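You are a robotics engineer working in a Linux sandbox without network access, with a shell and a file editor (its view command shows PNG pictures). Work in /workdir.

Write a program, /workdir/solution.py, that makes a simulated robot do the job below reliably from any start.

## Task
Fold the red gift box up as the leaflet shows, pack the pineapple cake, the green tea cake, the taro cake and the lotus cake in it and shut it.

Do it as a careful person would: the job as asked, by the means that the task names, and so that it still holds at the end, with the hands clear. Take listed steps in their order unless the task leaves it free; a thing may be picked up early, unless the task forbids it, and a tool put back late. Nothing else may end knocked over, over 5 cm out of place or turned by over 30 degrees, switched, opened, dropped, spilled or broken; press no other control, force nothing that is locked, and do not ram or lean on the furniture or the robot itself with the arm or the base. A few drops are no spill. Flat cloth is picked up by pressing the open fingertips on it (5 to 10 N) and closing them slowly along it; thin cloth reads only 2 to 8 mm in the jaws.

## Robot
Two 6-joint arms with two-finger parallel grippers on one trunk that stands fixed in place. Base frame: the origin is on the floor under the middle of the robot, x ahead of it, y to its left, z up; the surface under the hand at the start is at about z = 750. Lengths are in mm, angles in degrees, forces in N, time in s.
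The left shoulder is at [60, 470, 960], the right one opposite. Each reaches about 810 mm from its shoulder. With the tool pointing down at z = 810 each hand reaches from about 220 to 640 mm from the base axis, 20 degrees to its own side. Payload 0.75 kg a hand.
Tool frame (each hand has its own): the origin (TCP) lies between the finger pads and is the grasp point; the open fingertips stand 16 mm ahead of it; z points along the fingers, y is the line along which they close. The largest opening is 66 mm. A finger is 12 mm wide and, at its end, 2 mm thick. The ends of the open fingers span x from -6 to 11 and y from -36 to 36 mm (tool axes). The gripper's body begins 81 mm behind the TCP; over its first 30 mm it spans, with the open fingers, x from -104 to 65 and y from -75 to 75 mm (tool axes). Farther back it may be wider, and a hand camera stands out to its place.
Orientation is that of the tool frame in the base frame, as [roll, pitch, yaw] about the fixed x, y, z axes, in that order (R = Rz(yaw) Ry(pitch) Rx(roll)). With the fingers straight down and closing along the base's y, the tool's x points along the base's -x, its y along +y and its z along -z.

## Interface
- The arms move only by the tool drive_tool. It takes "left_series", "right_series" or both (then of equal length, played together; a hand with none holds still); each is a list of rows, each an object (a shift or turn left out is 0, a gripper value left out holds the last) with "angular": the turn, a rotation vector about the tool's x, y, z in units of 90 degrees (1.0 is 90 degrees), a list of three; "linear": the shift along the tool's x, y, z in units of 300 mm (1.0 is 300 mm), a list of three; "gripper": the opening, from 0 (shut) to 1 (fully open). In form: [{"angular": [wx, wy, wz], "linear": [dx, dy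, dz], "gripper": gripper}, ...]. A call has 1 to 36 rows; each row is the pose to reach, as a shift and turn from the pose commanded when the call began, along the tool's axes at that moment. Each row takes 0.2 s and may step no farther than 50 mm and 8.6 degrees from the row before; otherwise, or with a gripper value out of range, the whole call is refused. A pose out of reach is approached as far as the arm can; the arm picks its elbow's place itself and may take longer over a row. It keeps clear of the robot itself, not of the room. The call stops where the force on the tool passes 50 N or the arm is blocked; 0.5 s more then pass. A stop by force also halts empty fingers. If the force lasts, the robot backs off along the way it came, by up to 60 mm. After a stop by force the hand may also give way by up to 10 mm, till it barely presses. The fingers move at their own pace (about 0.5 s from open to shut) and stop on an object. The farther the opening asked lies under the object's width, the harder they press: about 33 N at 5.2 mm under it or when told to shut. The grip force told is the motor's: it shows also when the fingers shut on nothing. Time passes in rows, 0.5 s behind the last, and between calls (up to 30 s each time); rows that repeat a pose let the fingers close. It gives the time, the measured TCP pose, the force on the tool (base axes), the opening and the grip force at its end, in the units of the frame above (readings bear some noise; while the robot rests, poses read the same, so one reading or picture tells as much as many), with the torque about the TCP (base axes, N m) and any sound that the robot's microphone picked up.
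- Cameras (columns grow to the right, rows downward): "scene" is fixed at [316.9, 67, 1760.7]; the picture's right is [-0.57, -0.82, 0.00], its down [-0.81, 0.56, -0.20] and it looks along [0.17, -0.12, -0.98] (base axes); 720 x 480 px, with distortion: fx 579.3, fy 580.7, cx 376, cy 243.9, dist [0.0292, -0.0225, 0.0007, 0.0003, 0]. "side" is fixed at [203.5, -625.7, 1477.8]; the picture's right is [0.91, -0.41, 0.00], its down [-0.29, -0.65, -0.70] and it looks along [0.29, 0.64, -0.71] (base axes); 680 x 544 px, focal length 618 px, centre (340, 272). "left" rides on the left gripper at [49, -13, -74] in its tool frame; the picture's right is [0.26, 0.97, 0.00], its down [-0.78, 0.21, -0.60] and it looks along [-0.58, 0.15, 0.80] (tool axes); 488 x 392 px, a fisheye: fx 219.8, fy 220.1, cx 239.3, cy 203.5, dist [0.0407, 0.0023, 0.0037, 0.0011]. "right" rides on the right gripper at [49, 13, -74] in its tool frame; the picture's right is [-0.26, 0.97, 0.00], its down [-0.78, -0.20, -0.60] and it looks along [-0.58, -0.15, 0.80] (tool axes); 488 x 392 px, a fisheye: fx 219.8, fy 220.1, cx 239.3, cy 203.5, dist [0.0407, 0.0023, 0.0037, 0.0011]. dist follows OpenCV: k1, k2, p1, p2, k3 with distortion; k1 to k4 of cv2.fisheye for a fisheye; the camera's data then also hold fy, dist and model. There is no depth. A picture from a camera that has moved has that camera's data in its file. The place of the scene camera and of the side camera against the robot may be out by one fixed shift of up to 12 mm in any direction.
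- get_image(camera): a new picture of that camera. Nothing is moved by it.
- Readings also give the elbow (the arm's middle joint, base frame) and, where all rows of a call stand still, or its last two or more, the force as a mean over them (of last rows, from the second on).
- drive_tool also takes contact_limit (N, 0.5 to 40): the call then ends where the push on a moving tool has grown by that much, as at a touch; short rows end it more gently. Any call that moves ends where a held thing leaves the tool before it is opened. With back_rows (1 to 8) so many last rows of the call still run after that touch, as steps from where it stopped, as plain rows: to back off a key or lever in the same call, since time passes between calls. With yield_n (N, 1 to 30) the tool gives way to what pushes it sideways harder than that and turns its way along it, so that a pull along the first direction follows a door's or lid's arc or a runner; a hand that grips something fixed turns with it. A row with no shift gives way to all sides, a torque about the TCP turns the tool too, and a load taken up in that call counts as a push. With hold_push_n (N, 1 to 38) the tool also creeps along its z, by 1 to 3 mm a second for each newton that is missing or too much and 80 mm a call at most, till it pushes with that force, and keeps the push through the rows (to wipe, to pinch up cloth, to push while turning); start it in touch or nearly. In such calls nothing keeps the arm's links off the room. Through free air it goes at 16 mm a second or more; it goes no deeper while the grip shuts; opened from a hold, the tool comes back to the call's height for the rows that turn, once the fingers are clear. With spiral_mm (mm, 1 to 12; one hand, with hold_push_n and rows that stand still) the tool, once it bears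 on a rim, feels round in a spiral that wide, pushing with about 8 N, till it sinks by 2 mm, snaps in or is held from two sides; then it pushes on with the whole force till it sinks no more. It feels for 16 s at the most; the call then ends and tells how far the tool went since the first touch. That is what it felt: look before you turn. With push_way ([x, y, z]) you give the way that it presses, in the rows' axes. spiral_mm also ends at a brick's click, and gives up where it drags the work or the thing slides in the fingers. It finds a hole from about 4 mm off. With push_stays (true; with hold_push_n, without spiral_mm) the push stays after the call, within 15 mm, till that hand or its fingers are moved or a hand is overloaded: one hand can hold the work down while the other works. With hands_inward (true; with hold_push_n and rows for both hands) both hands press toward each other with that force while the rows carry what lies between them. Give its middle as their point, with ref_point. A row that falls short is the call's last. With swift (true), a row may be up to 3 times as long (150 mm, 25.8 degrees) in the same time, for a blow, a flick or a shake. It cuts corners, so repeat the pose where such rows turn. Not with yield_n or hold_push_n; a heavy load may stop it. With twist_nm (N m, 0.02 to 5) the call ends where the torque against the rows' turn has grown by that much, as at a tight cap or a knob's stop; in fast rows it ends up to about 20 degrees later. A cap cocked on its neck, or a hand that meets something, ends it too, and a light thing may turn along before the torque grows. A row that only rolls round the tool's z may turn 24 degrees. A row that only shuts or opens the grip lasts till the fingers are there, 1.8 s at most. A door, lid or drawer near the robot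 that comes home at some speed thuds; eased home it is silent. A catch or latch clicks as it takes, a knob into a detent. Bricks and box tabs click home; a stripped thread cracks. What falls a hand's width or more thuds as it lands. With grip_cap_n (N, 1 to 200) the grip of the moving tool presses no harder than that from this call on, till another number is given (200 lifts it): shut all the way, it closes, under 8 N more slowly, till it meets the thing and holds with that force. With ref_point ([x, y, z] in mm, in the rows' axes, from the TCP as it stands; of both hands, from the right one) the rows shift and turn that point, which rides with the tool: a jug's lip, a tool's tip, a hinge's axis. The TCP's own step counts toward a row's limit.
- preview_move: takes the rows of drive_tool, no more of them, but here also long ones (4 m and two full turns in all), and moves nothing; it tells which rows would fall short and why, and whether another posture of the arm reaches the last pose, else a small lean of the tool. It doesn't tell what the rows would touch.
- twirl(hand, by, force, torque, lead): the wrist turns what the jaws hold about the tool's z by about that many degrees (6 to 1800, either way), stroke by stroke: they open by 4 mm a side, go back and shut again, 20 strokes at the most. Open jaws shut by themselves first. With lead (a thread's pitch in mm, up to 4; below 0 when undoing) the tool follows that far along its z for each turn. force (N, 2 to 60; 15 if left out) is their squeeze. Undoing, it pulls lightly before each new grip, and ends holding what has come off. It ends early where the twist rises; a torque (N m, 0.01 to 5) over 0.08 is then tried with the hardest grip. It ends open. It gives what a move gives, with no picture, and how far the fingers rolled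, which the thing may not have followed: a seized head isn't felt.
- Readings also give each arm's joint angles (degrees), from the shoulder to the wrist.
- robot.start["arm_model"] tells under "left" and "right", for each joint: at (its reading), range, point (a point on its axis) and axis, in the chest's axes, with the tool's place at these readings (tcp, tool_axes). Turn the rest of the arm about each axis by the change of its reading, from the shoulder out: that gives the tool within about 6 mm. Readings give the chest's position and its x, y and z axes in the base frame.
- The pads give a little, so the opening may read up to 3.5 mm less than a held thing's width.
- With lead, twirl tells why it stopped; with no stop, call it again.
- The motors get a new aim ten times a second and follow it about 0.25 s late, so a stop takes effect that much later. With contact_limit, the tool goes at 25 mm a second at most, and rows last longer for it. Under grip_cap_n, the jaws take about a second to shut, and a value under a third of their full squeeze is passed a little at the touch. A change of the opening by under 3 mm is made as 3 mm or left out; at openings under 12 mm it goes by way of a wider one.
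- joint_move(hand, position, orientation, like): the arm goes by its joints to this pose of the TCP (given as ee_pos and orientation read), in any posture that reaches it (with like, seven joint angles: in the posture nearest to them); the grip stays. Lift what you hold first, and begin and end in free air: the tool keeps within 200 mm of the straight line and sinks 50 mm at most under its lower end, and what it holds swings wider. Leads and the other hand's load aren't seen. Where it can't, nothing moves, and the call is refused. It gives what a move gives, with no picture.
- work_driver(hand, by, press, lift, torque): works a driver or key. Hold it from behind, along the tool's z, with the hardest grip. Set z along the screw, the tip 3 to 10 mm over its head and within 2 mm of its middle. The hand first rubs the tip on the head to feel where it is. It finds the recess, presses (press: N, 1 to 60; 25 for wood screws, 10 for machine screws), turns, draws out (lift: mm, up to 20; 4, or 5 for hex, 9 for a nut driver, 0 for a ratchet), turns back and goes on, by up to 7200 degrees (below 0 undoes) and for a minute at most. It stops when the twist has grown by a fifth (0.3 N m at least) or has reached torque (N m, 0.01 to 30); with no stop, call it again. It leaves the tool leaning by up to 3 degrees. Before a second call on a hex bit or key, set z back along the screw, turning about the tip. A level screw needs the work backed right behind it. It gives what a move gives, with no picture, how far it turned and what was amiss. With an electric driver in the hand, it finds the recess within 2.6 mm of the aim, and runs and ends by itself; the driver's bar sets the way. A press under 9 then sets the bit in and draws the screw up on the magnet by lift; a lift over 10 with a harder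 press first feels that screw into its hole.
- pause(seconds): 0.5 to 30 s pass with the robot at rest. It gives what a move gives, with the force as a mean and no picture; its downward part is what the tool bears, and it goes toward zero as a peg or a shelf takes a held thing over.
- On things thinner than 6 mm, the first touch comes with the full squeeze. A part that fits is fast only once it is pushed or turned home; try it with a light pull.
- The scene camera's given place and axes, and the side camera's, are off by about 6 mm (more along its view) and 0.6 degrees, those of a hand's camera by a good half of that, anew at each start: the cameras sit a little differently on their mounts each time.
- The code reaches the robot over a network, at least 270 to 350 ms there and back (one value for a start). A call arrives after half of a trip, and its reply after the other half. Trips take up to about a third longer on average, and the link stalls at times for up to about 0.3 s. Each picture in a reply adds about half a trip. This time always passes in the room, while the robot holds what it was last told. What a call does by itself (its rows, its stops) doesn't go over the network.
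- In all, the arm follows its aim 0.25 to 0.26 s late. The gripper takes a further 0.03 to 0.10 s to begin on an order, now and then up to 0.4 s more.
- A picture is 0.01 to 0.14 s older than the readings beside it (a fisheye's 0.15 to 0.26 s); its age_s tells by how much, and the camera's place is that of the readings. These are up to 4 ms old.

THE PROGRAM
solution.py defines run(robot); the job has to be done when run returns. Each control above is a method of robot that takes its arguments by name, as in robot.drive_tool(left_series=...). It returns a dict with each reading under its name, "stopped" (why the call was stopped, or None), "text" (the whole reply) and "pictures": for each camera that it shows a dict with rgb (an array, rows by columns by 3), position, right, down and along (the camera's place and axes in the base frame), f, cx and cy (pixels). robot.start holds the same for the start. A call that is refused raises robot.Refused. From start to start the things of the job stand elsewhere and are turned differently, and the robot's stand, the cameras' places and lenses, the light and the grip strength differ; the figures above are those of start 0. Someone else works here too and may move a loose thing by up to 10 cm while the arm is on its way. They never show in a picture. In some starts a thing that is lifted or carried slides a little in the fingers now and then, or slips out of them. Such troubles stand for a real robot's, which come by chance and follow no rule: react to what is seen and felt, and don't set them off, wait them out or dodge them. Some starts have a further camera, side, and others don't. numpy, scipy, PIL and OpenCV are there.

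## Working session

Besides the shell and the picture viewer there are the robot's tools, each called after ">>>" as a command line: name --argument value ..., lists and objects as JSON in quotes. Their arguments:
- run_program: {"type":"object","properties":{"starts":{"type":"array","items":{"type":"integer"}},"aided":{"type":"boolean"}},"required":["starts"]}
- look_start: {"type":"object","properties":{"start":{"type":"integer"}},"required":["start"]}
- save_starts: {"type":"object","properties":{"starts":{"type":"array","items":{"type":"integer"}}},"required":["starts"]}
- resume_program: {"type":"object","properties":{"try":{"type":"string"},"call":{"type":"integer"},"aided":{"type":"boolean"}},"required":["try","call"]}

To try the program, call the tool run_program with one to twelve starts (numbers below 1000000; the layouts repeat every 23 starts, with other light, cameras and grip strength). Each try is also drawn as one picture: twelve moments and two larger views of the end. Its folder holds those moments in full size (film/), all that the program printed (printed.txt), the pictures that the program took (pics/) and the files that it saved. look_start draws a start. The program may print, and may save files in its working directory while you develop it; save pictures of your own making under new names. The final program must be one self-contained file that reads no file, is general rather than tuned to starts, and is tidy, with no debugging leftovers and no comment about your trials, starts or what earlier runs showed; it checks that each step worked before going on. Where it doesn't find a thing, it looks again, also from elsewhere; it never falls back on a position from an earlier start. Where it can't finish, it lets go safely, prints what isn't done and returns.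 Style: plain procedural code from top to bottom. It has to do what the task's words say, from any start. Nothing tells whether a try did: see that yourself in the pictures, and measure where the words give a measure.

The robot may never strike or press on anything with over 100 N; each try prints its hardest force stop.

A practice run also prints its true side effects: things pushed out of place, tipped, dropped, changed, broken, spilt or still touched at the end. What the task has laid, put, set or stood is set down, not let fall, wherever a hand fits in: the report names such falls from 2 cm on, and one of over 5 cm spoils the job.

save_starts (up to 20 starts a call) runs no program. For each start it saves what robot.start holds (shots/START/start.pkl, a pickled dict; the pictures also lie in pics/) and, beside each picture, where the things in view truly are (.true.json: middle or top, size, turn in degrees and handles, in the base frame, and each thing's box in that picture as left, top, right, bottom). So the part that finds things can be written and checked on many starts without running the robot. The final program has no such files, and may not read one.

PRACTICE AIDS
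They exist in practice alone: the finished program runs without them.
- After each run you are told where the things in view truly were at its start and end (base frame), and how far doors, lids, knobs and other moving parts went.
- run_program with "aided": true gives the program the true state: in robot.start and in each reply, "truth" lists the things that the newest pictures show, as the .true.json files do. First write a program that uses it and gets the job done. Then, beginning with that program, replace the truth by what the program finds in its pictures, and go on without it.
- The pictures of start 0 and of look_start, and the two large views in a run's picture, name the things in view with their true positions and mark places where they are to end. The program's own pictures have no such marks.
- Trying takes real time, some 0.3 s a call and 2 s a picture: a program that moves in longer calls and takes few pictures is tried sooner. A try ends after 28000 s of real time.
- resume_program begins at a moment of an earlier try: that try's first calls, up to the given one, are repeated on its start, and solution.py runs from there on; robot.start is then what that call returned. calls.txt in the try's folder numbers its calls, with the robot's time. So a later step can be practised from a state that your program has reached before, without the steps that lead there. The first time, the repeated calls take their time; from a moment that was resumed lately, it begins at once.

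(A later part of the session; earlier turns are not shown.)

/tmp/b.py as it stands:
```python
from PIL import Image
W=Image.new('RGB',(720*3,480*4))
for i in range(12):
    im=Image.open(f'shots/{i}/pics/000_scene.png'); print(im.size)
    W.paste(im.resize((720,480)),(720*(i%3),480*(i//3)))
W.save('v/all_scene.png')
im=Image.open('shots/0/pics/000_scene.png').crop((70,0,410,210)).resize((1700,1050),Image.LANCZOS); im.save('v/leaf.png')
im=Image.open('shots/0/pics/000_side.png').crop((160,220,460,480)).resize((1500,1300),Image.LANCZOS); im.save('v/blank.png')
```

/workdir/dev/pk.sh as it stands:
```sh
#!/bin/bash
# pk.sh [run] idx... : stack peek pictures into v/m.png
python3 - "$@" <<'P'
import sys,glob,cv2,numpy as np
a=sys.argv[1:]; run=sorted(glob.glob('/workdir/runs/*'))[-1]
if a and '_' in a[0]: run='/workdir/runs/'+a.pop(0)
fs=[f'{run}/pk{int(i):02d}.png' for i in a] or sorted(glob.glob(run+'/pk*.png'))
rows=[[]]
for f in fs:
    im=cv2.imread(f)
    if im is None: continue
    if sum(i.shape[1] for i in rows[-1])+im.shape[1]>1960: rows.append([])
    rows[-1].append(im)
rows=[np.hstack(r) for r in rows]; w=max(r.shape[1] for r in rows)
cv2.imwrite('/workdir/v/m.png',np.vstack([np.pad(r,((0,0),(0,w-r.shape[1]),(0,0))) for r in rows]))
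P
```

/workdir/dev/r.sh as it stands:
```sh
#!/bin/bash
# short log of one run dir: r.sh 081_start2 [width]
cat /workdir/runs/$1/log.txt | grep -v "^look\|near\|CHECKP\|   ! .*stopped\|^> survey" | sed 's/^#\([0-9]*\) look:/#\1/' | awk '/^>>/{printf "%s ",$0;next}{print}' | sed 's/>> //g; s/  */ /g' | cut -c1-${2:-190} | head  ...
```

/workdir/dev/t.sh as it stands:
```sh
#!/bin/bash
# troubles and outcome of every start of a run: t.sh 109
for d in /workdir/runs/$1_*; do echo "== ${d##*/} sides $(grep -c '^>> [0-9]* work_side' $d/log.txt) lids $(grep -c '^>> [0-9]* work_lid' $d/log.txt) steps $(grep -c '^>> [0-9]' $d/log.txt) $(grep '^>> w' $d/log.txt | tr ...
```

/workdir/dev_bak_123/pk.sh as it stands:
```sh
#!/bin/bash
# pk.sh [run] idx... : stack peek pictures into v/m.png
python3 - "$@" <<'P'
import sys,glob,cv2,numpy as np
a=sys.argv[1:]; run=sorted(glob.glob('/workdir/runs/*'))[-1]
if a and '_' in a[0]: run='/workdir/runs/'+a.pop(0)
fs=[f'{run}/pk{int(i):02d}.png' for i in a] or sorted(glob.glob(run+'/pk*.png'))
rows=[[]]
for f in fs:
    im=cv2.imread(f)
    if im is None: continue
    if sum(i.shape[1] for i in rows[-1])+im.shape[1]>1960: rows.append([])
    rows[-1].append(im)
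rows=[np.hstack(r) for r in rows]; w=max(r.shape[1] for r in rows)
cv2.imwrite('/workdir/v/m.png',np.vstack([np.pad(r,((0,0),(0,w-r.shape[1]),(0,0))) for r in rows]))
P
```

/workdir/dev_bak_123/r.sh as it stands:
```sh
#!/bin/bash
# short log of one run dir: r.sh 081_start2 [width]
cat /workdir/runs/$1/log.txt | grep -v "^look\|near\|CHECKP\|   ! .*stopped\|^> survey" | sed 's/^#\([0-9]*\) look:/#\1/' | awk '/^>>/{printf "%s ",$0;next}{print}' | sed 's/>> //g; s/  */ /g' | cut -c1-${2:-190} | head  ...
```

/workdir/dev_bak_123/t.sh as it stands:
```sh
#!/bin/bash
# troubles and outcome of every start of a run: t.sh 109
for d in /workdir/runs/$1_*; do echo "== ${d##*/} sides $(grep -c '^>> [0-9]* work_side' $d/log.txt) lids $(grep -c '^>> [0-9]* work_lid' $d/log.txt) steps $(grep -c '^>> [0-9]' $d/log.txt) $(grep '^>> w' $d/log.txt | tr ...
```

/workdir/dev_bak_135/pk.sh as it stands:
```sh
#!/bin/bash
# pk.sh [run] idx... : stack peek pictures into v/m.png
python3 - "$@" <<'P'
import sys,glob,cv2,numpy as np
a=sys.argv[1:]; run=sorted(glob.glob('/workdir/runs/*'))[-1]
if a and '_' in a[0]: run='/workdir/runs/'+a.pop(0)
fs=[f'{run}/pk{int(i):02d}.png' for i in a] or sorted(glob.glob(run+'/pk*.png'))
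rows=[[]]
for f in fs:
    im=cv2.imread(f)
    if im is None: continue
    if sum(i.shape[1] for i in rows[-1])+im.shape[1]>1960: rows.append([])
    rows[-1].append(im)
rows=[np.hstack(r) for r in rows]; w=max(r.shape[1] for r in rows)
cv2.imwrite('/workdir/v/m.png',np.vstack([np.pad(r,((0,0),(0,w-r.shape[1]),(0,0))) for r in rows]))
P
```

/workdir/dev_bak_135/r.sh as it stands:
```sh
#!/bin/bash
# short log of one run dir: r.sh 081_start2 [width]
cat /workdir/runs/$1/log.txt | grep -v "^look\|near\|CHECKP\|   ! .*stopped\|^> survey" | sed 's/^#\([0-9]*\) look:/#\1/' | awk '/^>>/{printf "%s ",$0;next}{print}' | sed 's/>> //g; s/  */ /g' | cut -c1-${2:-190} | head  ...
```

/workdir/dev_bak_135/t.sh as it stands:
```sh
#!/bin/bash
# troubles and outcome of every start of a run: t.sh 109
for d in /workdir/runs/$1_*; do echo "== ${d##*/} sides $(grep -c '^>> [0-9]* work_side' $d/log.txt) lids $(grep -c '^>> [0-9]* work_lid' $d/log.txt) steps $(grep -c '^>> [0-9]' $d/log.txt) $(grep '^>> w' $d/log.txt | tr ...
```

```bash
cd /workdir/dev; ./t.sh 168 | cut -c1-130; for s in 1043 1047 1049; do ./r.sh 168_start$s 200 | sed -n '/work_tuck/,$p' | head -20; done
```

```text
== 168_start1030 sides 6 lids 1 steps 41  w 20.6 w 19.9
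The box is folded, packed and shut.
== 168_start1040 sides 6 lids 1 steps 38  w 8.3 w 8.3
The box is folded, packed and shut.
== 168_start1041 sides 6 lids 1 steps 38  w 13.5 w 17.2
   ! 84 heard: crack
   ! 436 heard: crack
The box is folded, packed and shut.
== 168_start1042 sides 6 lids 1 steps 37  w 8.1 w 18.1
The box is folded, packed and shut.
== 168_start1043 sides 6 lids 4 steps 42  w 8.9 w 8.2
   ! 377 heard: crack
TROUBLE the lid doesn't stay shut ['shut_lid:1840']
Not done: shut the lid.
== 168_start1044 sides 6 lids 1 steps 41  w 12.0 w 8.1
TROUBLE stopped in row 13 (right hand): the force on the tool changed by as much as was asked ['drag_blank:804']
The box is folded, packed and shut.
== 168_start1045 sides 6 lids 1 steps 38  w 8.4 w 8.4
The box is folded, packed and shut.
== 168_start1046 sides 6 lids 1 steps 46  w 10.5 w 7.8
TROUBLE the lotus cake isn't in the fingers ['park:1485', 'pick:1465']
TROUBLE stopped in row 28 (left hand): the force on the tool changed by as much as was asked ['push_blank:881']
TROUBLE stopped in row 9 (left hand): the force on the tool changed by as much as was asked ['drag_blank:804']
TROUBLE stopped in row 15 (left hand): the force on the tool changed by as much as was asked ['push_blank:881']
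The box is folded, packed and shut.
== 168_start1047 sides 6 lids 4 steps 42  w 8.8 w 8.2
TROUBLE the lid doesn't stay shut ['shut_lid:1840']
Not done: shut the lid.
== 168_start1048 sides 6 lids 1 steps 37  w 12.8 w 17.8
The box is folded, packed and shut.
== 168_start1049 sides 7 lids 4 steps 43  w 8.0 w 8.2
TROUBLE the side wall isn't in the fingers ['work_side:1775', 'roll_side:1149']
TROUBLE the lid doesn't stay shut ['shut_lid:1840']
Not done: shut the lid.
== 168_start1050 sides 6 lids 1 steps 37  w 10.6 w 19.2
The box is folded, packed and shut.
571 work_tuck #24 tuck=49 | box 432 26 750 91 t0
589 work_lid lid r at [-63.1 -8.4 58. ] aim [-64. -10. 56.] F [-4.8 6.7 19.4] w 0.0
#25 back=91 front=91 lid=45 tuck=43 | box 425 28 750 93 t0
614 work_lid lid r at [-64.1 -8.4 58.5] aim [-64. -10. 56.] F [-3.2 2.1 16.9] w 0.0
#26 lid=50 | box 422 30 750 93 t0
635 work_lid lid r at [-64.6 -8.2 58.4] aim [-64. -10. 56.] F [-3.8 3.9 17.9] w 0.0
#27 | box 422 31 750 94 t0
656 work_lid lid r at [-64.6 -9.4 58.5] aim [-64. -10. 56.] F [-1.6 1.1 16.1] w 0.0
#28 | box 416 32 750 93 t0
TROUBLE the lid doesn't stay shut ['shut_lid:1840']
#29 trouble: | box 416 32 750 93 t0
Not done: shut the lid.
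594 work_tuck #23 tuck=49 | box 428 27 747 91 t0
615 work_lid lid r at [-64.1 -10.2 59.7] aim [-64. -10. 56.] F [-2.6 1.7 17.2] w 0.0
#24 back=91 front=91 lid=46 tuck=38 | box 417 27 747 90 t0
637 work_lid lid r at [-64.3 -8.8 59.2] aim [-64. -10. 56.] F [-4.5 2.5 19.5] w 0.0
#25 lid=50 | box 417 30 747 92 t0
660 work_lid lid r at [-63.7 -8.6 59.2] aim [-64. -10. 56.] F [-3.3 2.1 17.7] w 0.0
#26 | box 420 33 747 95 t0
684 bring #27 | box 427 25 747 90 t0
697 work_lid lid r at [-63.8 -8.5 59.2] aim [-64. -10. 56.] F [-3. 0.8 18.6] w 0.0
#28 | box 423 29 747 91 t0
TROUBLE the lid doesn't stay shut ['shut_lid:1840']
#29 trouble: | box 423 29 747 91 t0
Not done: shut the lid.
542 work_tuck #26 tuck=52 | box 423 26 752 90 t0
561 work_lid lid r at [-63.2 -8.3 59.2] aim [-64. -10. 56.] F [-3.3 3.1 17.1] w 0.0
#27 back=91 front=91 lid=45 tuck=44 | box 411 25 752 96 t0
580 bring #28 | box 424 27 752 89 t0
593 work_lid lid r at [-63.8 -10.2 59.1] aim [-64. -10. 56.] F [-2.1 0.3 17.3] w 0.0
#29 lid=48 | box 408 32 752 92 t0
615 work_lid lid r at [-64. -9.7 59.2] aim [-64. -10. 56.] F [-2.5 1.2 17.4] w 0.0
#30 | box 395 31 752 94 t0
634 bring #31 | box None
647 work_lid lid r at [-63.3 -9.3 59. ] aim [-64. -10. 56.] F [-2. 1.4 16.9] w 0.0
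#32 | box 417 33 752 94 t0
TROUBLE the lid doesn't stay shut ['shut_lid:1840']
#33 trouble: | box 417 33 752 94 t0
Not done: shut the lid.
```

```bash
cd /workdir/dev; for f in /workdir/runs/1{46,67,68}*/log.txt; do echo -n "${f:14:13} "; sed -n '/work_lid/,$p' $f | grep "lid r at\|heard" | head -2 | tr '\n' ' ' | sed 's/aim \[[^]]*\]//; s/  */ /g'; echo; done; ./pk.sh 168_start1043 24 25 28; grep -n "wing\|tuck\|\"lid" b.py
```

```text
146_start1018  lid r at [-64.6 -10.4 54.3] F [-0.8 -0.7 12.9] w 0.0 
146_start1022 
146_start1023  lid r at [-64.5 -7.1 53. ] F [-4.5 4. 17.9] w 0.0 
146_start1024  lid r at [-64.6 -5.5 53.8] F [-1.6 -0.4 13.8] w 0.0 
146_start1025  lid r at [-64.4 -6.2 53.4] F [ 0.2 -2.7 14.7] w 0.0 
146_start1026  lid r at [-66.2 -9.1 53.8] F [-4.4 2.4 15.7] w 0.0 
146_start1027  lid r at [-65.5 -8. 54.5] F [-1.4 0.7 13.2] w 0.0 
146_start1028 
146_start1029 
146_start2019 
167_start1030 
167_start1031  lid r at [-65.8 -3.6 54.9] F [-6.2 3.6 18. ] w 0.0 
167_start1032 
167_start1033  lid r at [-65.9 -7.9 53.4] F [-1.9 -0.2 14.2] w 0.0 
167_start1034  lid r at [-66.4 -9.7 52.4] F [ 0.7 -0. 10.2] w 0.0 
167_start1035  lid r at [-66. -9.1 53.7] F [-2.8 0.4 14.9] w 0.0 
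167_start1036  lid r at [-67.5 -6.7 53.8] F [-4.7 2.9 14.5] w 0.0 
167_start1037  lid r at [-65.2 -10.3 54. ] F [-3.5 1.8 15.1] w 0.0 
167_start1038  lid r at [-63.5 -6.7 53.6] F [-0.8 -1. 14.8] w 0.0 
167_start1039  lid r at [-68.6 -7. 54.1] F [-3.4 0.6 14.1] w 0.0 
168_start1030  lid r at [-65.5 -9.2 54.3] F [-1.1 0.3 10.9] w 0.0 
168_start1040  lid r at [-65.5 -8.1 53.2] F [-3.3 2.1 14.2] w 0.0 
168_start1041  lid r at [-64. -5.5 54.4] F [-3.4 3.8 18.3] w 0.0 
168_start1042  lid r at [-65.7 -6.8 53.9] F [-1.4 0.7 14.3] w 0.0 
168_start1043  lid r at [-63.1 -8.4 58. ] F [-4.8 6.7 19.4] w 0.0 lid r at [-64.1 -8.4 58.5] aim [-64. -10. 56.] F [-3.2 2.1 16.9] w 0.0 
168_start1044  lid r at [-65.4 -8.3 53.6] F [-2.8 0.3 13.6] w 0.0 
168_start1045  lid r at [-65.7 -8.6 54.2] F [-3. 3.1 14.5] w 0.0 
168_start1046  lid r at [-66.5 -9.4 53.6] F [-2.6 0.3 14.3] w 0.0 
168_start1047  lid r at [-64.1 -10.2 59.7] F [-2.6 1.7 17.2] w 0.0 lid r at [-64.3 -8.8 59.2] aim [-64. -10. 56.] F [-4.5 2.5 19.5] w 0.0 
168_start1048  lid r at [-64.2 -6.2 52.9] F [-3.2 3.1 17.5] w 0.0 
168_start1049  lid r at [-63.2 -8.3 59.2] F [-3.3 3.1 17.1] w 0.0 lid r at [-63.8 -10.2 59.1] aim [-64. -10. 56.] F [-2.1 0.3 17.3] w 0.0 
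168_start1050  lid r at [-65.5 -8. 54.3] F [-3.2 0.7 16.2] w 0.0 
16:        "lid": ("back", 0, 1, 107, mirrored([(77, 107), (77, 211.4)])),
17:        "tuck": ("lid", 0, 1, 211.4, mirrored([(72, 211.4), (72, 238), (69.7, 246), (65, 252.5), (58, 256.7), (50, 258)])),
20:    wing = [(77, 108.5), (89, 113), (99, 121), (110, 135), (120.5, 154), (120.5, 189.5), (77, 204.5)]
28:                ("wing", "lid", 77, wing)):
```

View /workdir/v/m.png

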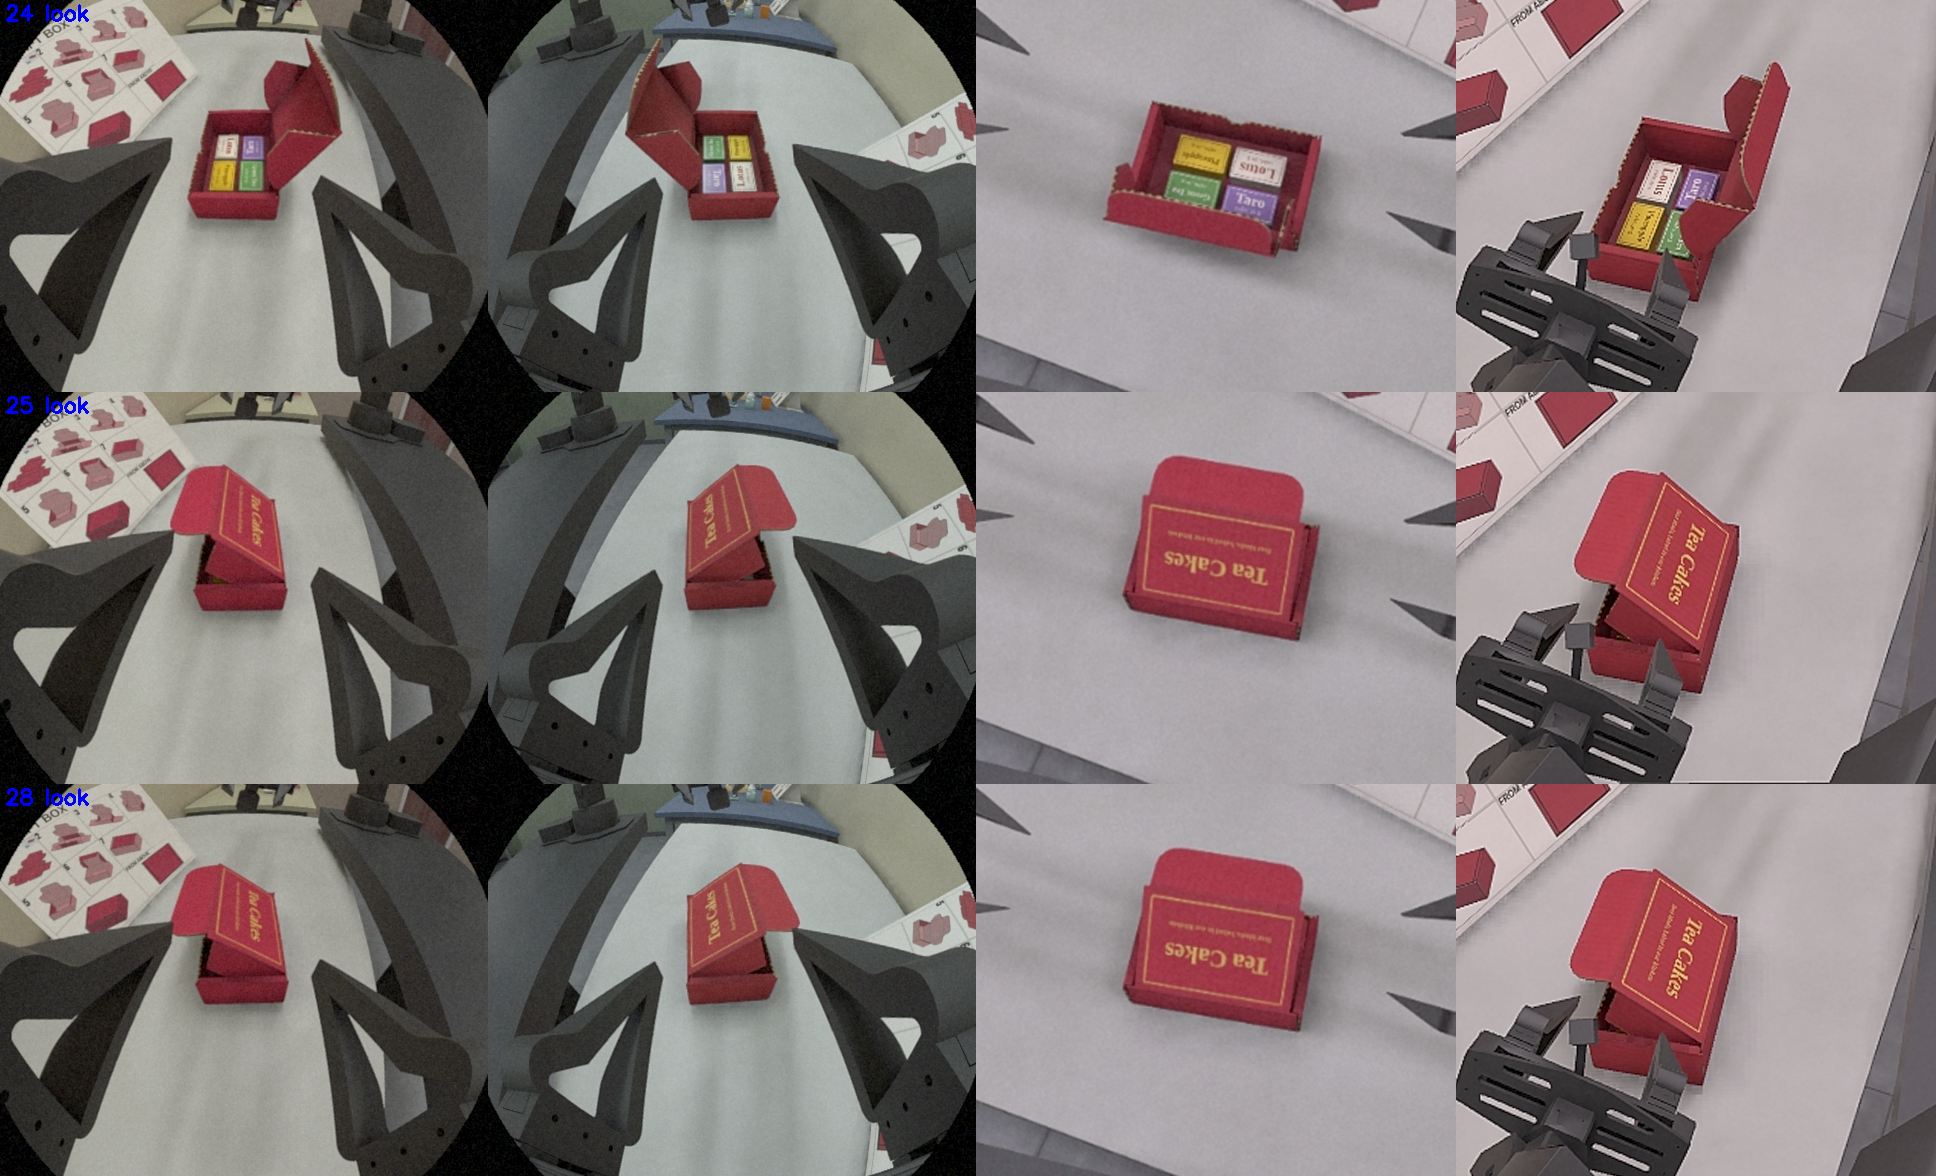

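```bash
cd /workdir/dev; for s in 1041 1043; do grep -B6 -A3 crack ../runs/168_start$s/log.txt | cut -c1-170; done
```

```text
>> 44 clear_bench
found (12s, 8 pics) p[516. 203.] err [ 3.1 -3. ] -1  g[593. 124.] err [ 5.  -2.7] -1  t[ 373. -388.] err [ 4.4 -1.7] 0  l[ 610. -353.] err [ 4.4 -2.2] 0 
>> 54 park taro
  near taro [ 371. -390.] err [ 1.6 -3.8] 0 
>> 72 park pineapple
  near pineapple [518. 205.] err [ 4.8 -1.2] -1 
   ! 84 heard: crack
>> 90 park green tea
  near green tea [593. 124.] err [ 5.  -3.2] 0 
>> 110 place_blank
--
>> 394 pack taro
  near taro [ 341. -439.] err [ 4.2 -2.1] 0 
look 0.77 (2s) box [405.7   5.1 753.4] 90.8 moved [0.1 0.1 0. ] back=90 bear+=90 bear-=90 fear+=90 fear-=90 front=92 inner+=90 inner-=90 lid=-44 outer+=90 outer-=90 top+=
#16 look:  | box 400 7 755 91 t0
>> 422 pack lotus
  near lotus [ 611. -352.] err [ 5.  -1.3] 0 
   ! 436 heard: crack
look 0.72 (2s) box [405.5   5.2 753.4] 90.8 moved [ 0.1  0.2 -0. ] back=90 bear+=90 bear-=90 fear+=90 fear-=90 front=91 inner+=90 inner-=90 lid=-44 outer+=90 outer-=90 to
#17 look:  | box 400 8 755 91 t0
>> 451 pack pineapple
#12 look: bear+=89 outer+=89 top+=91 | box 404 1 750 90 t0
>> 353 fold_side right -
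>> 353 work_side right -
look 0.83 (1s) box [399.4   1.2 749.1] 89.7 moved [ 2.2 -0.3  0.2] back=88 bear+=90 bear-=83 fear+=90 fear-=83 front=89 inner+=90 inner-=20 lid=-45 outer+=90 top+=90
#13 look: inner+=88 inner-=20 | box 404 3 750 90 t0
>> 372 work_side right -
   ! 377 heard: crack
look 0.82 (1s) box [399.7   3.8 749.1] 89.5 moved [ 2.7 -0.3 -0.1] back=87 bear+=90 bear-=83 fear+=90 fear-=87 front=90 inner+=90 inner-=35 lid=-44 outer+=90 outer-=46 to
#14 look: fear-=84 inner-=22 outer-=45 top-=13 | box 404 6 750 90 t0
>> 384 work_side right -
```

```bash
cd /workdir/dev; cat mock.py | head -60; cat e24.py; ./r.sh 168_start1043 | head -3; sed -n 373,379p ../runs/168_start1043/calls.txt | cut -c1-150; sed -n 80,86p ../runs/168_start1041/calls.txt | cut -c1-200;  sed -n 428,438p ../runs/168_start1041/calls.txt | cut -c1-200
```

```text
import os,sys
os.makedirs('/tmp/mock',exist_ok=True); os.chdir('/tmp/mock')
exec(open('/workdir/solution.py').read()); exec(open('/workdir/dev/geo.py').read())
MOCK=True
class Mock:
    start={}; n=0; Refused=KeyError
    def drive_tool(s,**k): return {'stopped':None,'text':''}
    pause=drive_tool
def note(r):
    for h in HANDS: ARM[h]['q']=ARM[h]['wanted']; r[h+'_contact_force']=[0,0,0]; r[h+'_grip_width']=max(8,ARM[h]['grip'])
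    STATE['reply']=r
    return r
_send=send; _cf=command_for; _Q={}; _ims=[]
def command_for(h,T,f):
    C=_cf(h,T,f); _Q[C.tobytes()]=ARM[h]['wanted']; return C
def send(commands,**o):
    n=max(map(len,commands.values())); worst={}
    for i in sorted(set(range(0,n,2))|{n-1}):
        S={}
        for h in HANDS:
            if h in commands: C,g=commands[h][min(i,len(commands[h])-1)]; S[h]=arm_solids(h,_Q[C.tobytes()],g)
            else: S[h]=arm_solids(h,ARM[h]['wanted'],ARM[h]['grip'])
        res={'hands':(gap(S['left'],S['right']),10)}
        for h in commands:
            res['plat '+h]=(gap(S[h],PLAT),25)
            body=[s for s in S[h] if not s[0].startswith('fing')]
            res['table '+h]=(min((round(apply(T,s[0])[:,2].min()-STATE['box'][2,3]),k) for k,T,s in body),26)
            res['box '+h]=(gap(body,box_solids(STATE['folds'])),5)
            if any(f.name in('look','go') for f in traceback.extract_stack()): res['fing '+h]=(gap(S[h],box_solids(STATE['folds'])),10)
        for k,(g,lim) in res.items():
            if g[0]<lim and g<worst.get(k,(1e9,)): worst[k]=g+(f'{i+1}/{n}',)
    if worst: print('  WARN',[f'{f.name}:{f.lineno}' for f in traceback.extract_stack()[1:-1] if f.name not in('move',)],worst)
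    _send(commands,**o)
log=print; checkpoint=lambda n:0; where=lambda *a:0
def peek(l,*a):
    if 'v' in sys.argv: print(l,*[np.degrees(ARM[h]['q']).round() for h in HANDS])
    if l in sys.argv:
        S=sum((arm_solids(h,ARM[h]['wanted'],ARM[h]['grip']) for h in HANDS),[])+box_solids(STATE['folds'])
        _ims.append(np.hstack([draw(S,e) for e in ([0,0,1],[0,-1,.25],[1,.1,.3])]))
try: main(Mock()); print('mock ok')
except Exception: print(traceback.format_exc()[-900:])
if _ims: cv2.imwrite('/workdir/v/mock.png',np.vstack(_ims))
def main(robot):
    restore(robot,'081_start16/109'); STATE['robot']=robot; F=STATE['folds']; F.update(FLAT)
    _n=note
    def step(f,*a,**k):
        STATE['folds'].update(k); STATE['heard']=[]
        try: f(*a)
        except Trouble as e: print('TROUBLE',f.__name__,e,[x.name for x in traceback.extract_tb(e.__traceback__)][1:])
        look()
    step(raise_lid,'left'); step(raise_lid,'left',lid=5); step(lift_front_wall,'right',1,lid=15); step(lift_front_wall,'right',1,lid=32); step(press_front_wall,'right',1,front=25)
    step(press_back_wall,'left',1,front=80,lid=15); step(press_back_wall,'left',1,lid=30)
    step(face_box,back=79,lid=-45,**{e:-33 for e in('fear+','fear-','bear+','bear-')})
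    for h,n in zip(HANDS,'+-'): step(work_ears,h,['fear'+n,'bear'+n])
    for h,n in zip(HANDS,'+-'):
        step(work_side,h,n); step(work_side,h,n,**{'inner'+n:14}); step(work_side,h,n,**{'inner'+n:36}); step(work_side,h,n,**{'inner'+n:66}); step(work_side,h,n,**{'inner'+n:42,'outer'+n:46})
        step(work_side,h,n,**{'inner'+n:65,'outer'+n:46,'top'+n:35})
    step(press_tops)
    step(bring,level(430,25,STATE['box'][2,3],np.pi/2))
    step(work_wing,'left','wing+'); step(work_wing,'right','wing-'); step(work_tuck); step(work_lid)
2 find_blank 44 clear_bench found (14s, 8 pics) p[337. 260.] err [-3.4 -2. ] 0 g[543. 111.] err [-3.6 -2.3] 1 t[ 378. -347.] err [-6.8 -0.7] -1 l[ 488. -257.] err [-7.1 -2.6] -1 
54 park pineapple 70 park lotus 82 park green tea 101 place_blank #0 | box 376 -95 750 -3 t0
107 drag_blank #1 | box 372 -38 750 0 t0
373 768.6 s drive_tool
374 771.5 s drive_tool
375 774.8 s drive_tool
376 776.8 s drive_tool
377 784.9 s drive_tool
378 786.8 s drive_tool
379 789.3 s drive_tool
80 149.4 s drive_tool
81 150.6 s drive_tool
82 151.8 s drive_tool
83 154.3 s drive_tool
84 156.1 s drive_tool
85 158.9 s drive_tool
86 160.1 s drive_tool
428 855.5 s drive_tool
429 856.7 s drive_tool
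430 858.7 s drive_tool
431 859.9 s drive_tool
432 861.1 s drive_tool
433 862.4 s drive_tool
434 864.5 s drive_tool
435 866.3 s drive_tool
436 869.8 s drive_tool
437 872.1 s drive_tool
438 873.3 s drive_tool
```

```bash
cd /workdir/dev; grep -c crack ../runs/1[2-6]*/log.txt | grep -v ":0"; ls e4[0-9].py e5*.py; for f in $(grep -l "grip_cap" e4[0-9].py e5*.py | tail -3); do echo "== $f"; cat $f; done; for r in 150 151 152 153 154 155; do echo "== $r"; cut -c1-200 ../runs/${r}_*/log.txt | grep -v "^look\|^#" | head -24; done
```

```text
../runs/127_start1012/log.txt:1
../runs/146_start1028/log.txt:1
../runs/147_start1028/log.txt:1
../runs/153_start1028/log.txt:2
../runs/168_start1041/log.txt:2
../runs/168_start1043/log.txt:1
e40.py
e41.py
e42.py
e43.py
e44.py
e45.py
e46.py
e47.py
e48.py
e49.py
e5.py
e50.py
e51.py
e52.py
e53.py
e54.py
e55.py
e56.py
e57.py
== e51.py
def main(robot):
    k={'left':1,'right':1}
    def g(h,ws,**o):
        k[h]*=-1
        return robot.drive_tool(**{h+'_series':[{'gripper':w/66,'linear':[0,0,k[h]*0.002*(i+1)/len(ws)]} for i,w in enumerate(ws)]},**o)
    def trial(h,start,w,cap,ns=(1,2,3,4,5,7,10)):
        rs=[]; ss=[]
        for n in ns:
            r=g(h,[66]*5,grip_cap_n=200)
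            if start<66: r=g(h,[start]*6)
            ss.append(round(r[h+'_grip_width'])); t=r['clock']; r=g(h,[w]*n,grip_cap_n=cap)
            rs.append('%.1f:%.1f%s%s%s'%(r['clock']-t,r[h+'_grip_width'],'/%.0f'%r[h+'_finger_force'] if r[h+'_finger_force']>.7 else '','C'*('crack' in r['text']),'S'*bool(r['stopped'])))
        log(h[0],set(ss),w,cap,' '.join(rs))
    for a in [(66,0,1.5),(66,51,1.5),(66,51,200),(60,51,1.5),(57,51,1.5),(54,51,1.5),(54,51,200),(55,51,1.5),(55,52,1.5),(55,52,200),(56,51.5,1.5),(54,52.5,200),(54,53,200),(54,53.6,200),(55,0,1.5)]: trial('right',*a)
    for a in [(66,50,1.5),(66,0,1.5)]: trial('left',*a)
def checkpoint(n): pass
== e52.py
_ts=tip_side
def tip_side(h,n,g,a,p,**o):
    _ts(h,n,g,a,p,**o)
    where(h,'tip %d %d %s'%(a,p,o.get('grip_cap_n'))); 
    if o: where(other(h))
    peek('tip',('left','right'))
def main(robot):
    auto(robot,RUNS); STATE['heard']=[]
    where('left'); where('right'); peek('start',('left','right'))
    attempt(_latch,'left','+')
RUNS= ['146_start1029/259']
== e54.py
def main(robot):
    auto(robot,RUNS); STATE['heard']=[]
    hand,n,presser='left','+','right'
    rep=lambda s:folds_now(s,hand,n)
    grasp = inv(STATE["box"]) @ ARM[hand]["aim"]
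    grasp[::2, 3] = 85 * SIDE[hand], (tip_pose(hand) - STATE["box"])[2, 3]
    for a,p in ((8, 10), (-3, 0), (8, 14), (14, 15), (19, 16), (23, 16)): tip_side(hand,n,grasp,a,p)
    rep('rocked')
    tip_side(hand,n,grasp,0,0); step_back(presser)
    press = pose(axes([-0.79 * SIDE[hand], 0.43, -0.43], -UP), [82 * SIDE[hand], -37, 67]) @ shift(0, 0, 10)
    path = way_round(hand, grasp, press)
    slide_box(hand, grasp, path)
    tip_side(hand, n, grasp, 13, 6)
    T = STATE["box"] @ press
    aside = shift(0, 60 * SIDE[presser], 10) @ T @ shift(0, 0, -25)
    go(presser, aside, 0)
    move(presser, shift(0, 0, 10) @ T)
    settle(presser)
    STATE['x']=(grasp,T,aside,path); checkpoint('%d'%STATE['robot'].n); log('ck',STATE['robot'].n)
    move(presser, T, speed=25, force=-15 * UP)
    move(presser, T, speed=25, force=-28 * UP); rep('28')
    for g in (14,17,20):
        if not STATE['heard']: move(hand,grip=g); rep('open %d'%g)
    if not STATE['heard']: move(hand,grip=0,grip_cap_n=6); rep('cap6')
    if not STATE['heard']: move(hand,grip=0,grip_cap_n=200); rep('shut')
RUNS= ['146_start1029/259']
== 150
2 52 2.2s 52.0/3S /2 52.0/3 | 52.0/2S /3 52.0/3 | 51.9/2S /2 52.0/3 | 52.0/0CS /0 52.0/0 | 51.1/0 /0 51.1/0 | 51.0/0 /0 51.0/0 | 51.0/0 /0 51.0/0 | 51.0/0 /0 51.0/0
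2 52 2.1s 51.0/0 /0 51.0/0 | 51.0/0 /0 51.0/0 | 51.0/0 /0 51.0/0 | 51.0/0 /0 51.0/0 | 51.0/0 /0 51.0/0 | 51.0/0 /0 51.0/0 | 51.0/0 /0 51.0/0 | 51.0/0 /0 51.0/0
2 52 1.9s 51.1/0 /0 51.1/0 | 51.0/0 /0 51.0/0 | 51.0/0 /0 51.0/0 | 51.1/0 /0 51.1/0 | 51.0/0 /0 51.0/0 | 51.0/0 /0 51.0/0 | 51.0/0 /0 51.0/0 | 51.0/0 /0 51.0/0
1.5 52 2.1s 51.1/0 /0 51.1/0 | 51.0/0 /0 51.0/0 | 51.0/0 /0 51.0/0 | 51.0/0 /0 51.0/0 | 51.1/0 /0 51.1/0 | 51.1/0 /0 51.1/0 | 51.1/0 /0 51.1/0 | 51.0/0 /0 51.0/0
3 52 1.8s 51.1/0 /0 51.1/0 | 51.1/0 /0 51.1/0 | 51.0/0 /0 51.0/0 | 51.0/0 /0 51.0/0 | 51.1/0 /0 51.1/0 | 51.0/0 /0 51.0/0 | 51.4/0 /0 51.4/0 | 51.1/0 /0 51.1/0
2 51 1.9s 51.0/0 /0 51.0/0 | 51.0/0 /0 51.0/0 | 51.1/0 /0 51.1/0 | 51.0/0 /0 51.0/0 | 51.0/0 /0 51.0/0 | 51.0/0 /0 51.0/0 | 51.1/0 /0 51.1/0 | 51.1/0 /0 51.1/0
2 51 2.1s 51.0/0 /0 51.0/0 | 51.1/0 /0 51.1/0 | 51.0/0 /0 51.0/0 | 51.0/0 /0 51.0/0 | 51.1/0 /0 51.1/0 | 51.0/0 /0 51.0/0 | 51.0/0 /0 51.0/0 | 51.0/0 /0 51.0/0
== 151
146_start1028/395
  near pineapple [519.4 368.2]
pineapple 1.0 3 [60, 60, 57, 57, 54, 54, 50, 50] 2.7s 13 50.9/4 50.4/2S 50.5/2 49.9/3S 50.5/1 49.8/4S 49.4/4S 50.5/1 50.1/2S 49.9/2S 50.4/1 50.1/2S 48.1/5CS>51.1/0
  near green tea [337.8 401.6]
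green tea 1.0 1.5 [60, 60, 57, 57, 54, 54, 51, 51] 2.7s 40 52.4/4 53.4/1 53.4/1 53.4/2 53.4/1 53.4/1 53.4/1 53.4/1 53.4/1 53.5/1 52.6/3 52.6/3 52.5/3 52.5/4 52.5/2 53.1/1 53.4/1 53.4/1 53.4/2 53.4/1 5
  near taro [ 398.  -336.5]
taro 1.0 200 [60, 60, 57, 57, 54, 54, 51, 51] 3.3s 1 50.5/0CS
  near lotus [ 657.6 -173.2]
lotus 1.0 1.5 [0, 0] 3.0s 4 52.9/1 52.0/3 52.0/3 47.9/8C>42.0/4
CHECKPOINT end call 442
== 152
146_start1028/395
  near pineapple [518.8 367.4]
pineapple 1.0 1.5 [60, 60, 57, 57, 54, 54, 51, 51] 2.8s 1 51.4/0CS
  near green tea [337.8 401.6]
green tea 1.0 1.5 [60, 60, 57, 57, 54, 54, 51, 51] 2.7s 3 53.4/1 53.4/1 51.1/0CS>51.6/1
  near taro [ 398.  -336.5]
taro 1.0 1.5 [60, 60, 57, 57, 54, 54, 51, 51] 3.5s 4 52.6/2 52.9/2 52.5/2 51.4/0CS>51.8/1
  near lotus [ 657. -174.]
lotus 1.0 1.5 [60, 60, 57, 57, 54, 54, 51, 51] 2.5s 36 51.6/2 50.7/0 49.8/0 51.9/0 49.0/0 49.0/0 50.2/0 49.0/0>51.9/0 49.0/0>52.0/0 50.1/0 49.0/0 49.0/0>52.0/0 49.0/0>52.0/0 50.1/0 49.9/0 49.9/0 49.0/
CHECKPOINT end call 442
== 153
['stopped', 'text', 'every row is in reach', 'pictures'] every row is in reach
h[0],r[h+'_grip_width'],ws,cap,' '.join('%.1f:%.1f/%.0f%s%s'%(r['clock']-t,r[h+'_grip_width'],r[h+'_finger_force'],'C'*('crack' in r['text']),'S'*bool(r['stopped'])) for r in rs))
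                                       ~~~~~~~~^^^^^^^^^^^^^^^^^^^^^^^^^^^^^^^^^^^^^^^^^^^^^^^^^^^^^^^^^^^^^^^^^^^^^^^^^^^^^^^^^^^^^^^^^^^^^^^^^^^^^^^^^^^^^^^^^^^^^^^^^^^^^^^^^^^^^^^^^^^
  File "solution.py", line 1952, in <genexpr>
    log(h[0],r[h+'_grip_width'],ws,cap,' '.join('%.1f:%.1f/%.0f%s%s'%(r['clock']-t,r[h+'_grip_width'],r[h+'_finger_force'],'C'*('crack' in r['text']),'S'*bool(r['stopped'])) for r in rs))
                                                                      ~^^^^^^^^^
KeyError: 'clock'

== 154
r {66} 0 1.5 5.1:0.0/10 5.1:0.0 5.3:0.1 5.7:0.1 5.8:0.0 6.3:0.1 7.1:0.3
r {66} 51 1.5 1.9:50.5 2.0:49.6 2.3:49.6 2.3:50.9 2.6:50.9 2.9:51.0 3.5:51.1
r {66} 51 200 1.3:51.0 1.4:51.0 1.7:51.0 1.7:51.0 2.2:51.0 2.5:51.0 2.8:51.0
r {60} 51 1.5 1.5:51.0 1.5:51.1 1.9:49.9 2.1:49.9 2.3:51.0 2.7:49.9 3.3:51.1
r {57} 51 1.5 1.0:49.9 1.5:51.0 1.5:51.0 1.7:49.9 2.1:51.1 2.4:49.9 3.0:51.0
r {54} 51 1.5 1.1:51.0 1.2:51.0 1.6:49.9 1.7:49.9 2.0:51.0 2.2:49.9 2.9:51.0
r {54} 51 200 1.6:51.0 1.3:51.0 1.5:51.0 1.7:51.0 1.9:51.0 2.3:51.0 2.9:51.0
r {55} 51 1.5 1.6:52.0 1.2:49.0 2.0:49.0 2.2:49.0 2.3:52.0 2.3:51.0 3.4:52.0
r {55} 52 1.5 1.0:52.0 1.3:51.0 1.5:52.0 1.7:52.0 1.9:52.0 2.3:52.0 2.8:52.0
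r {55} 52 200 1.6:52.0 1.3:52.0 1.4:52.0 1.7:52.0 1.9:52.0 2.2:52.0 2.9:52.0
r {56} 51.5 1.5 1.3:52.0 1.4:52.0 1.6:52.0 1.9:49.9 2.1:49.9 2.3:49.9 2.9:49.9
r {54} 52.5 200 1.1:54.0 1.3:54.0 1.5:54.0 1.7:54.0 1.9:54.0 2.3:54.0 2.9:54.0
r {54} 53 200 1.0:54.0 1.3:54.0 1.5:54.0 1.7:54.0 1.9:54.0 2.3:54.0 2.9:54.0
r {54} 53.6 200 1.1:54.0 1.2:54.0 1.4:54.0 1.7:54.0 1.8:54.0 2.3:54.0 2.9:54.0
r {55} 0 1.5 4.3:0.1 4.5:0.0/18 4.8:0.0/19 4.9:0.0/18 5.0:0.1 6.0:0.0/19 6.0:0.0
l {66} 50 1.5 2.1:51.9/2 2.3:51.9/3 2.3:52.0/3 2.7:50.2/2S 2.3:47.4/5CS 3.7:48.0 4.1:51.0
l {66} 0 1.5 2.5:43.6/8 2.8:42.9/3 3.0:42.9/3 3.7:42.0/4 3.3:42.8/2 4.0:42.0/3 4.5:42.6/2
== 155
146_start1028/395
  near pineapple [518.8 367.4]
pineapple 1.0 200 [62, 62, 59, 59, 56, 56, 56, 53, 53, 53] 3.6s 3 51.8/3 52.9/1 52.9/0C
  near green tea [337.8 401.6]
green tea 1.0 200 [61, 61, 58, 58, 55, 55, 55, 52, 53.4, 53.4, 53.4] 3.3s 2 52.8/2 53.1/0C
  near taro [ 398.  -336.5]
taro 1.0 200 [60, 60, 57, 57, 54, 54, 54, 51, 52.4, 52.4, 52.4] 3.6s 2 51.9/3 52.4/0C
  near lotus [ 657.6 -173.2]
lotus 1.0 200 [61, 61, 58, 58, 55, 55, 55, 52, 52, 52] 3.5s 2 51.3/4S 52.4/0CS
CHECKPOINT end call 434
```

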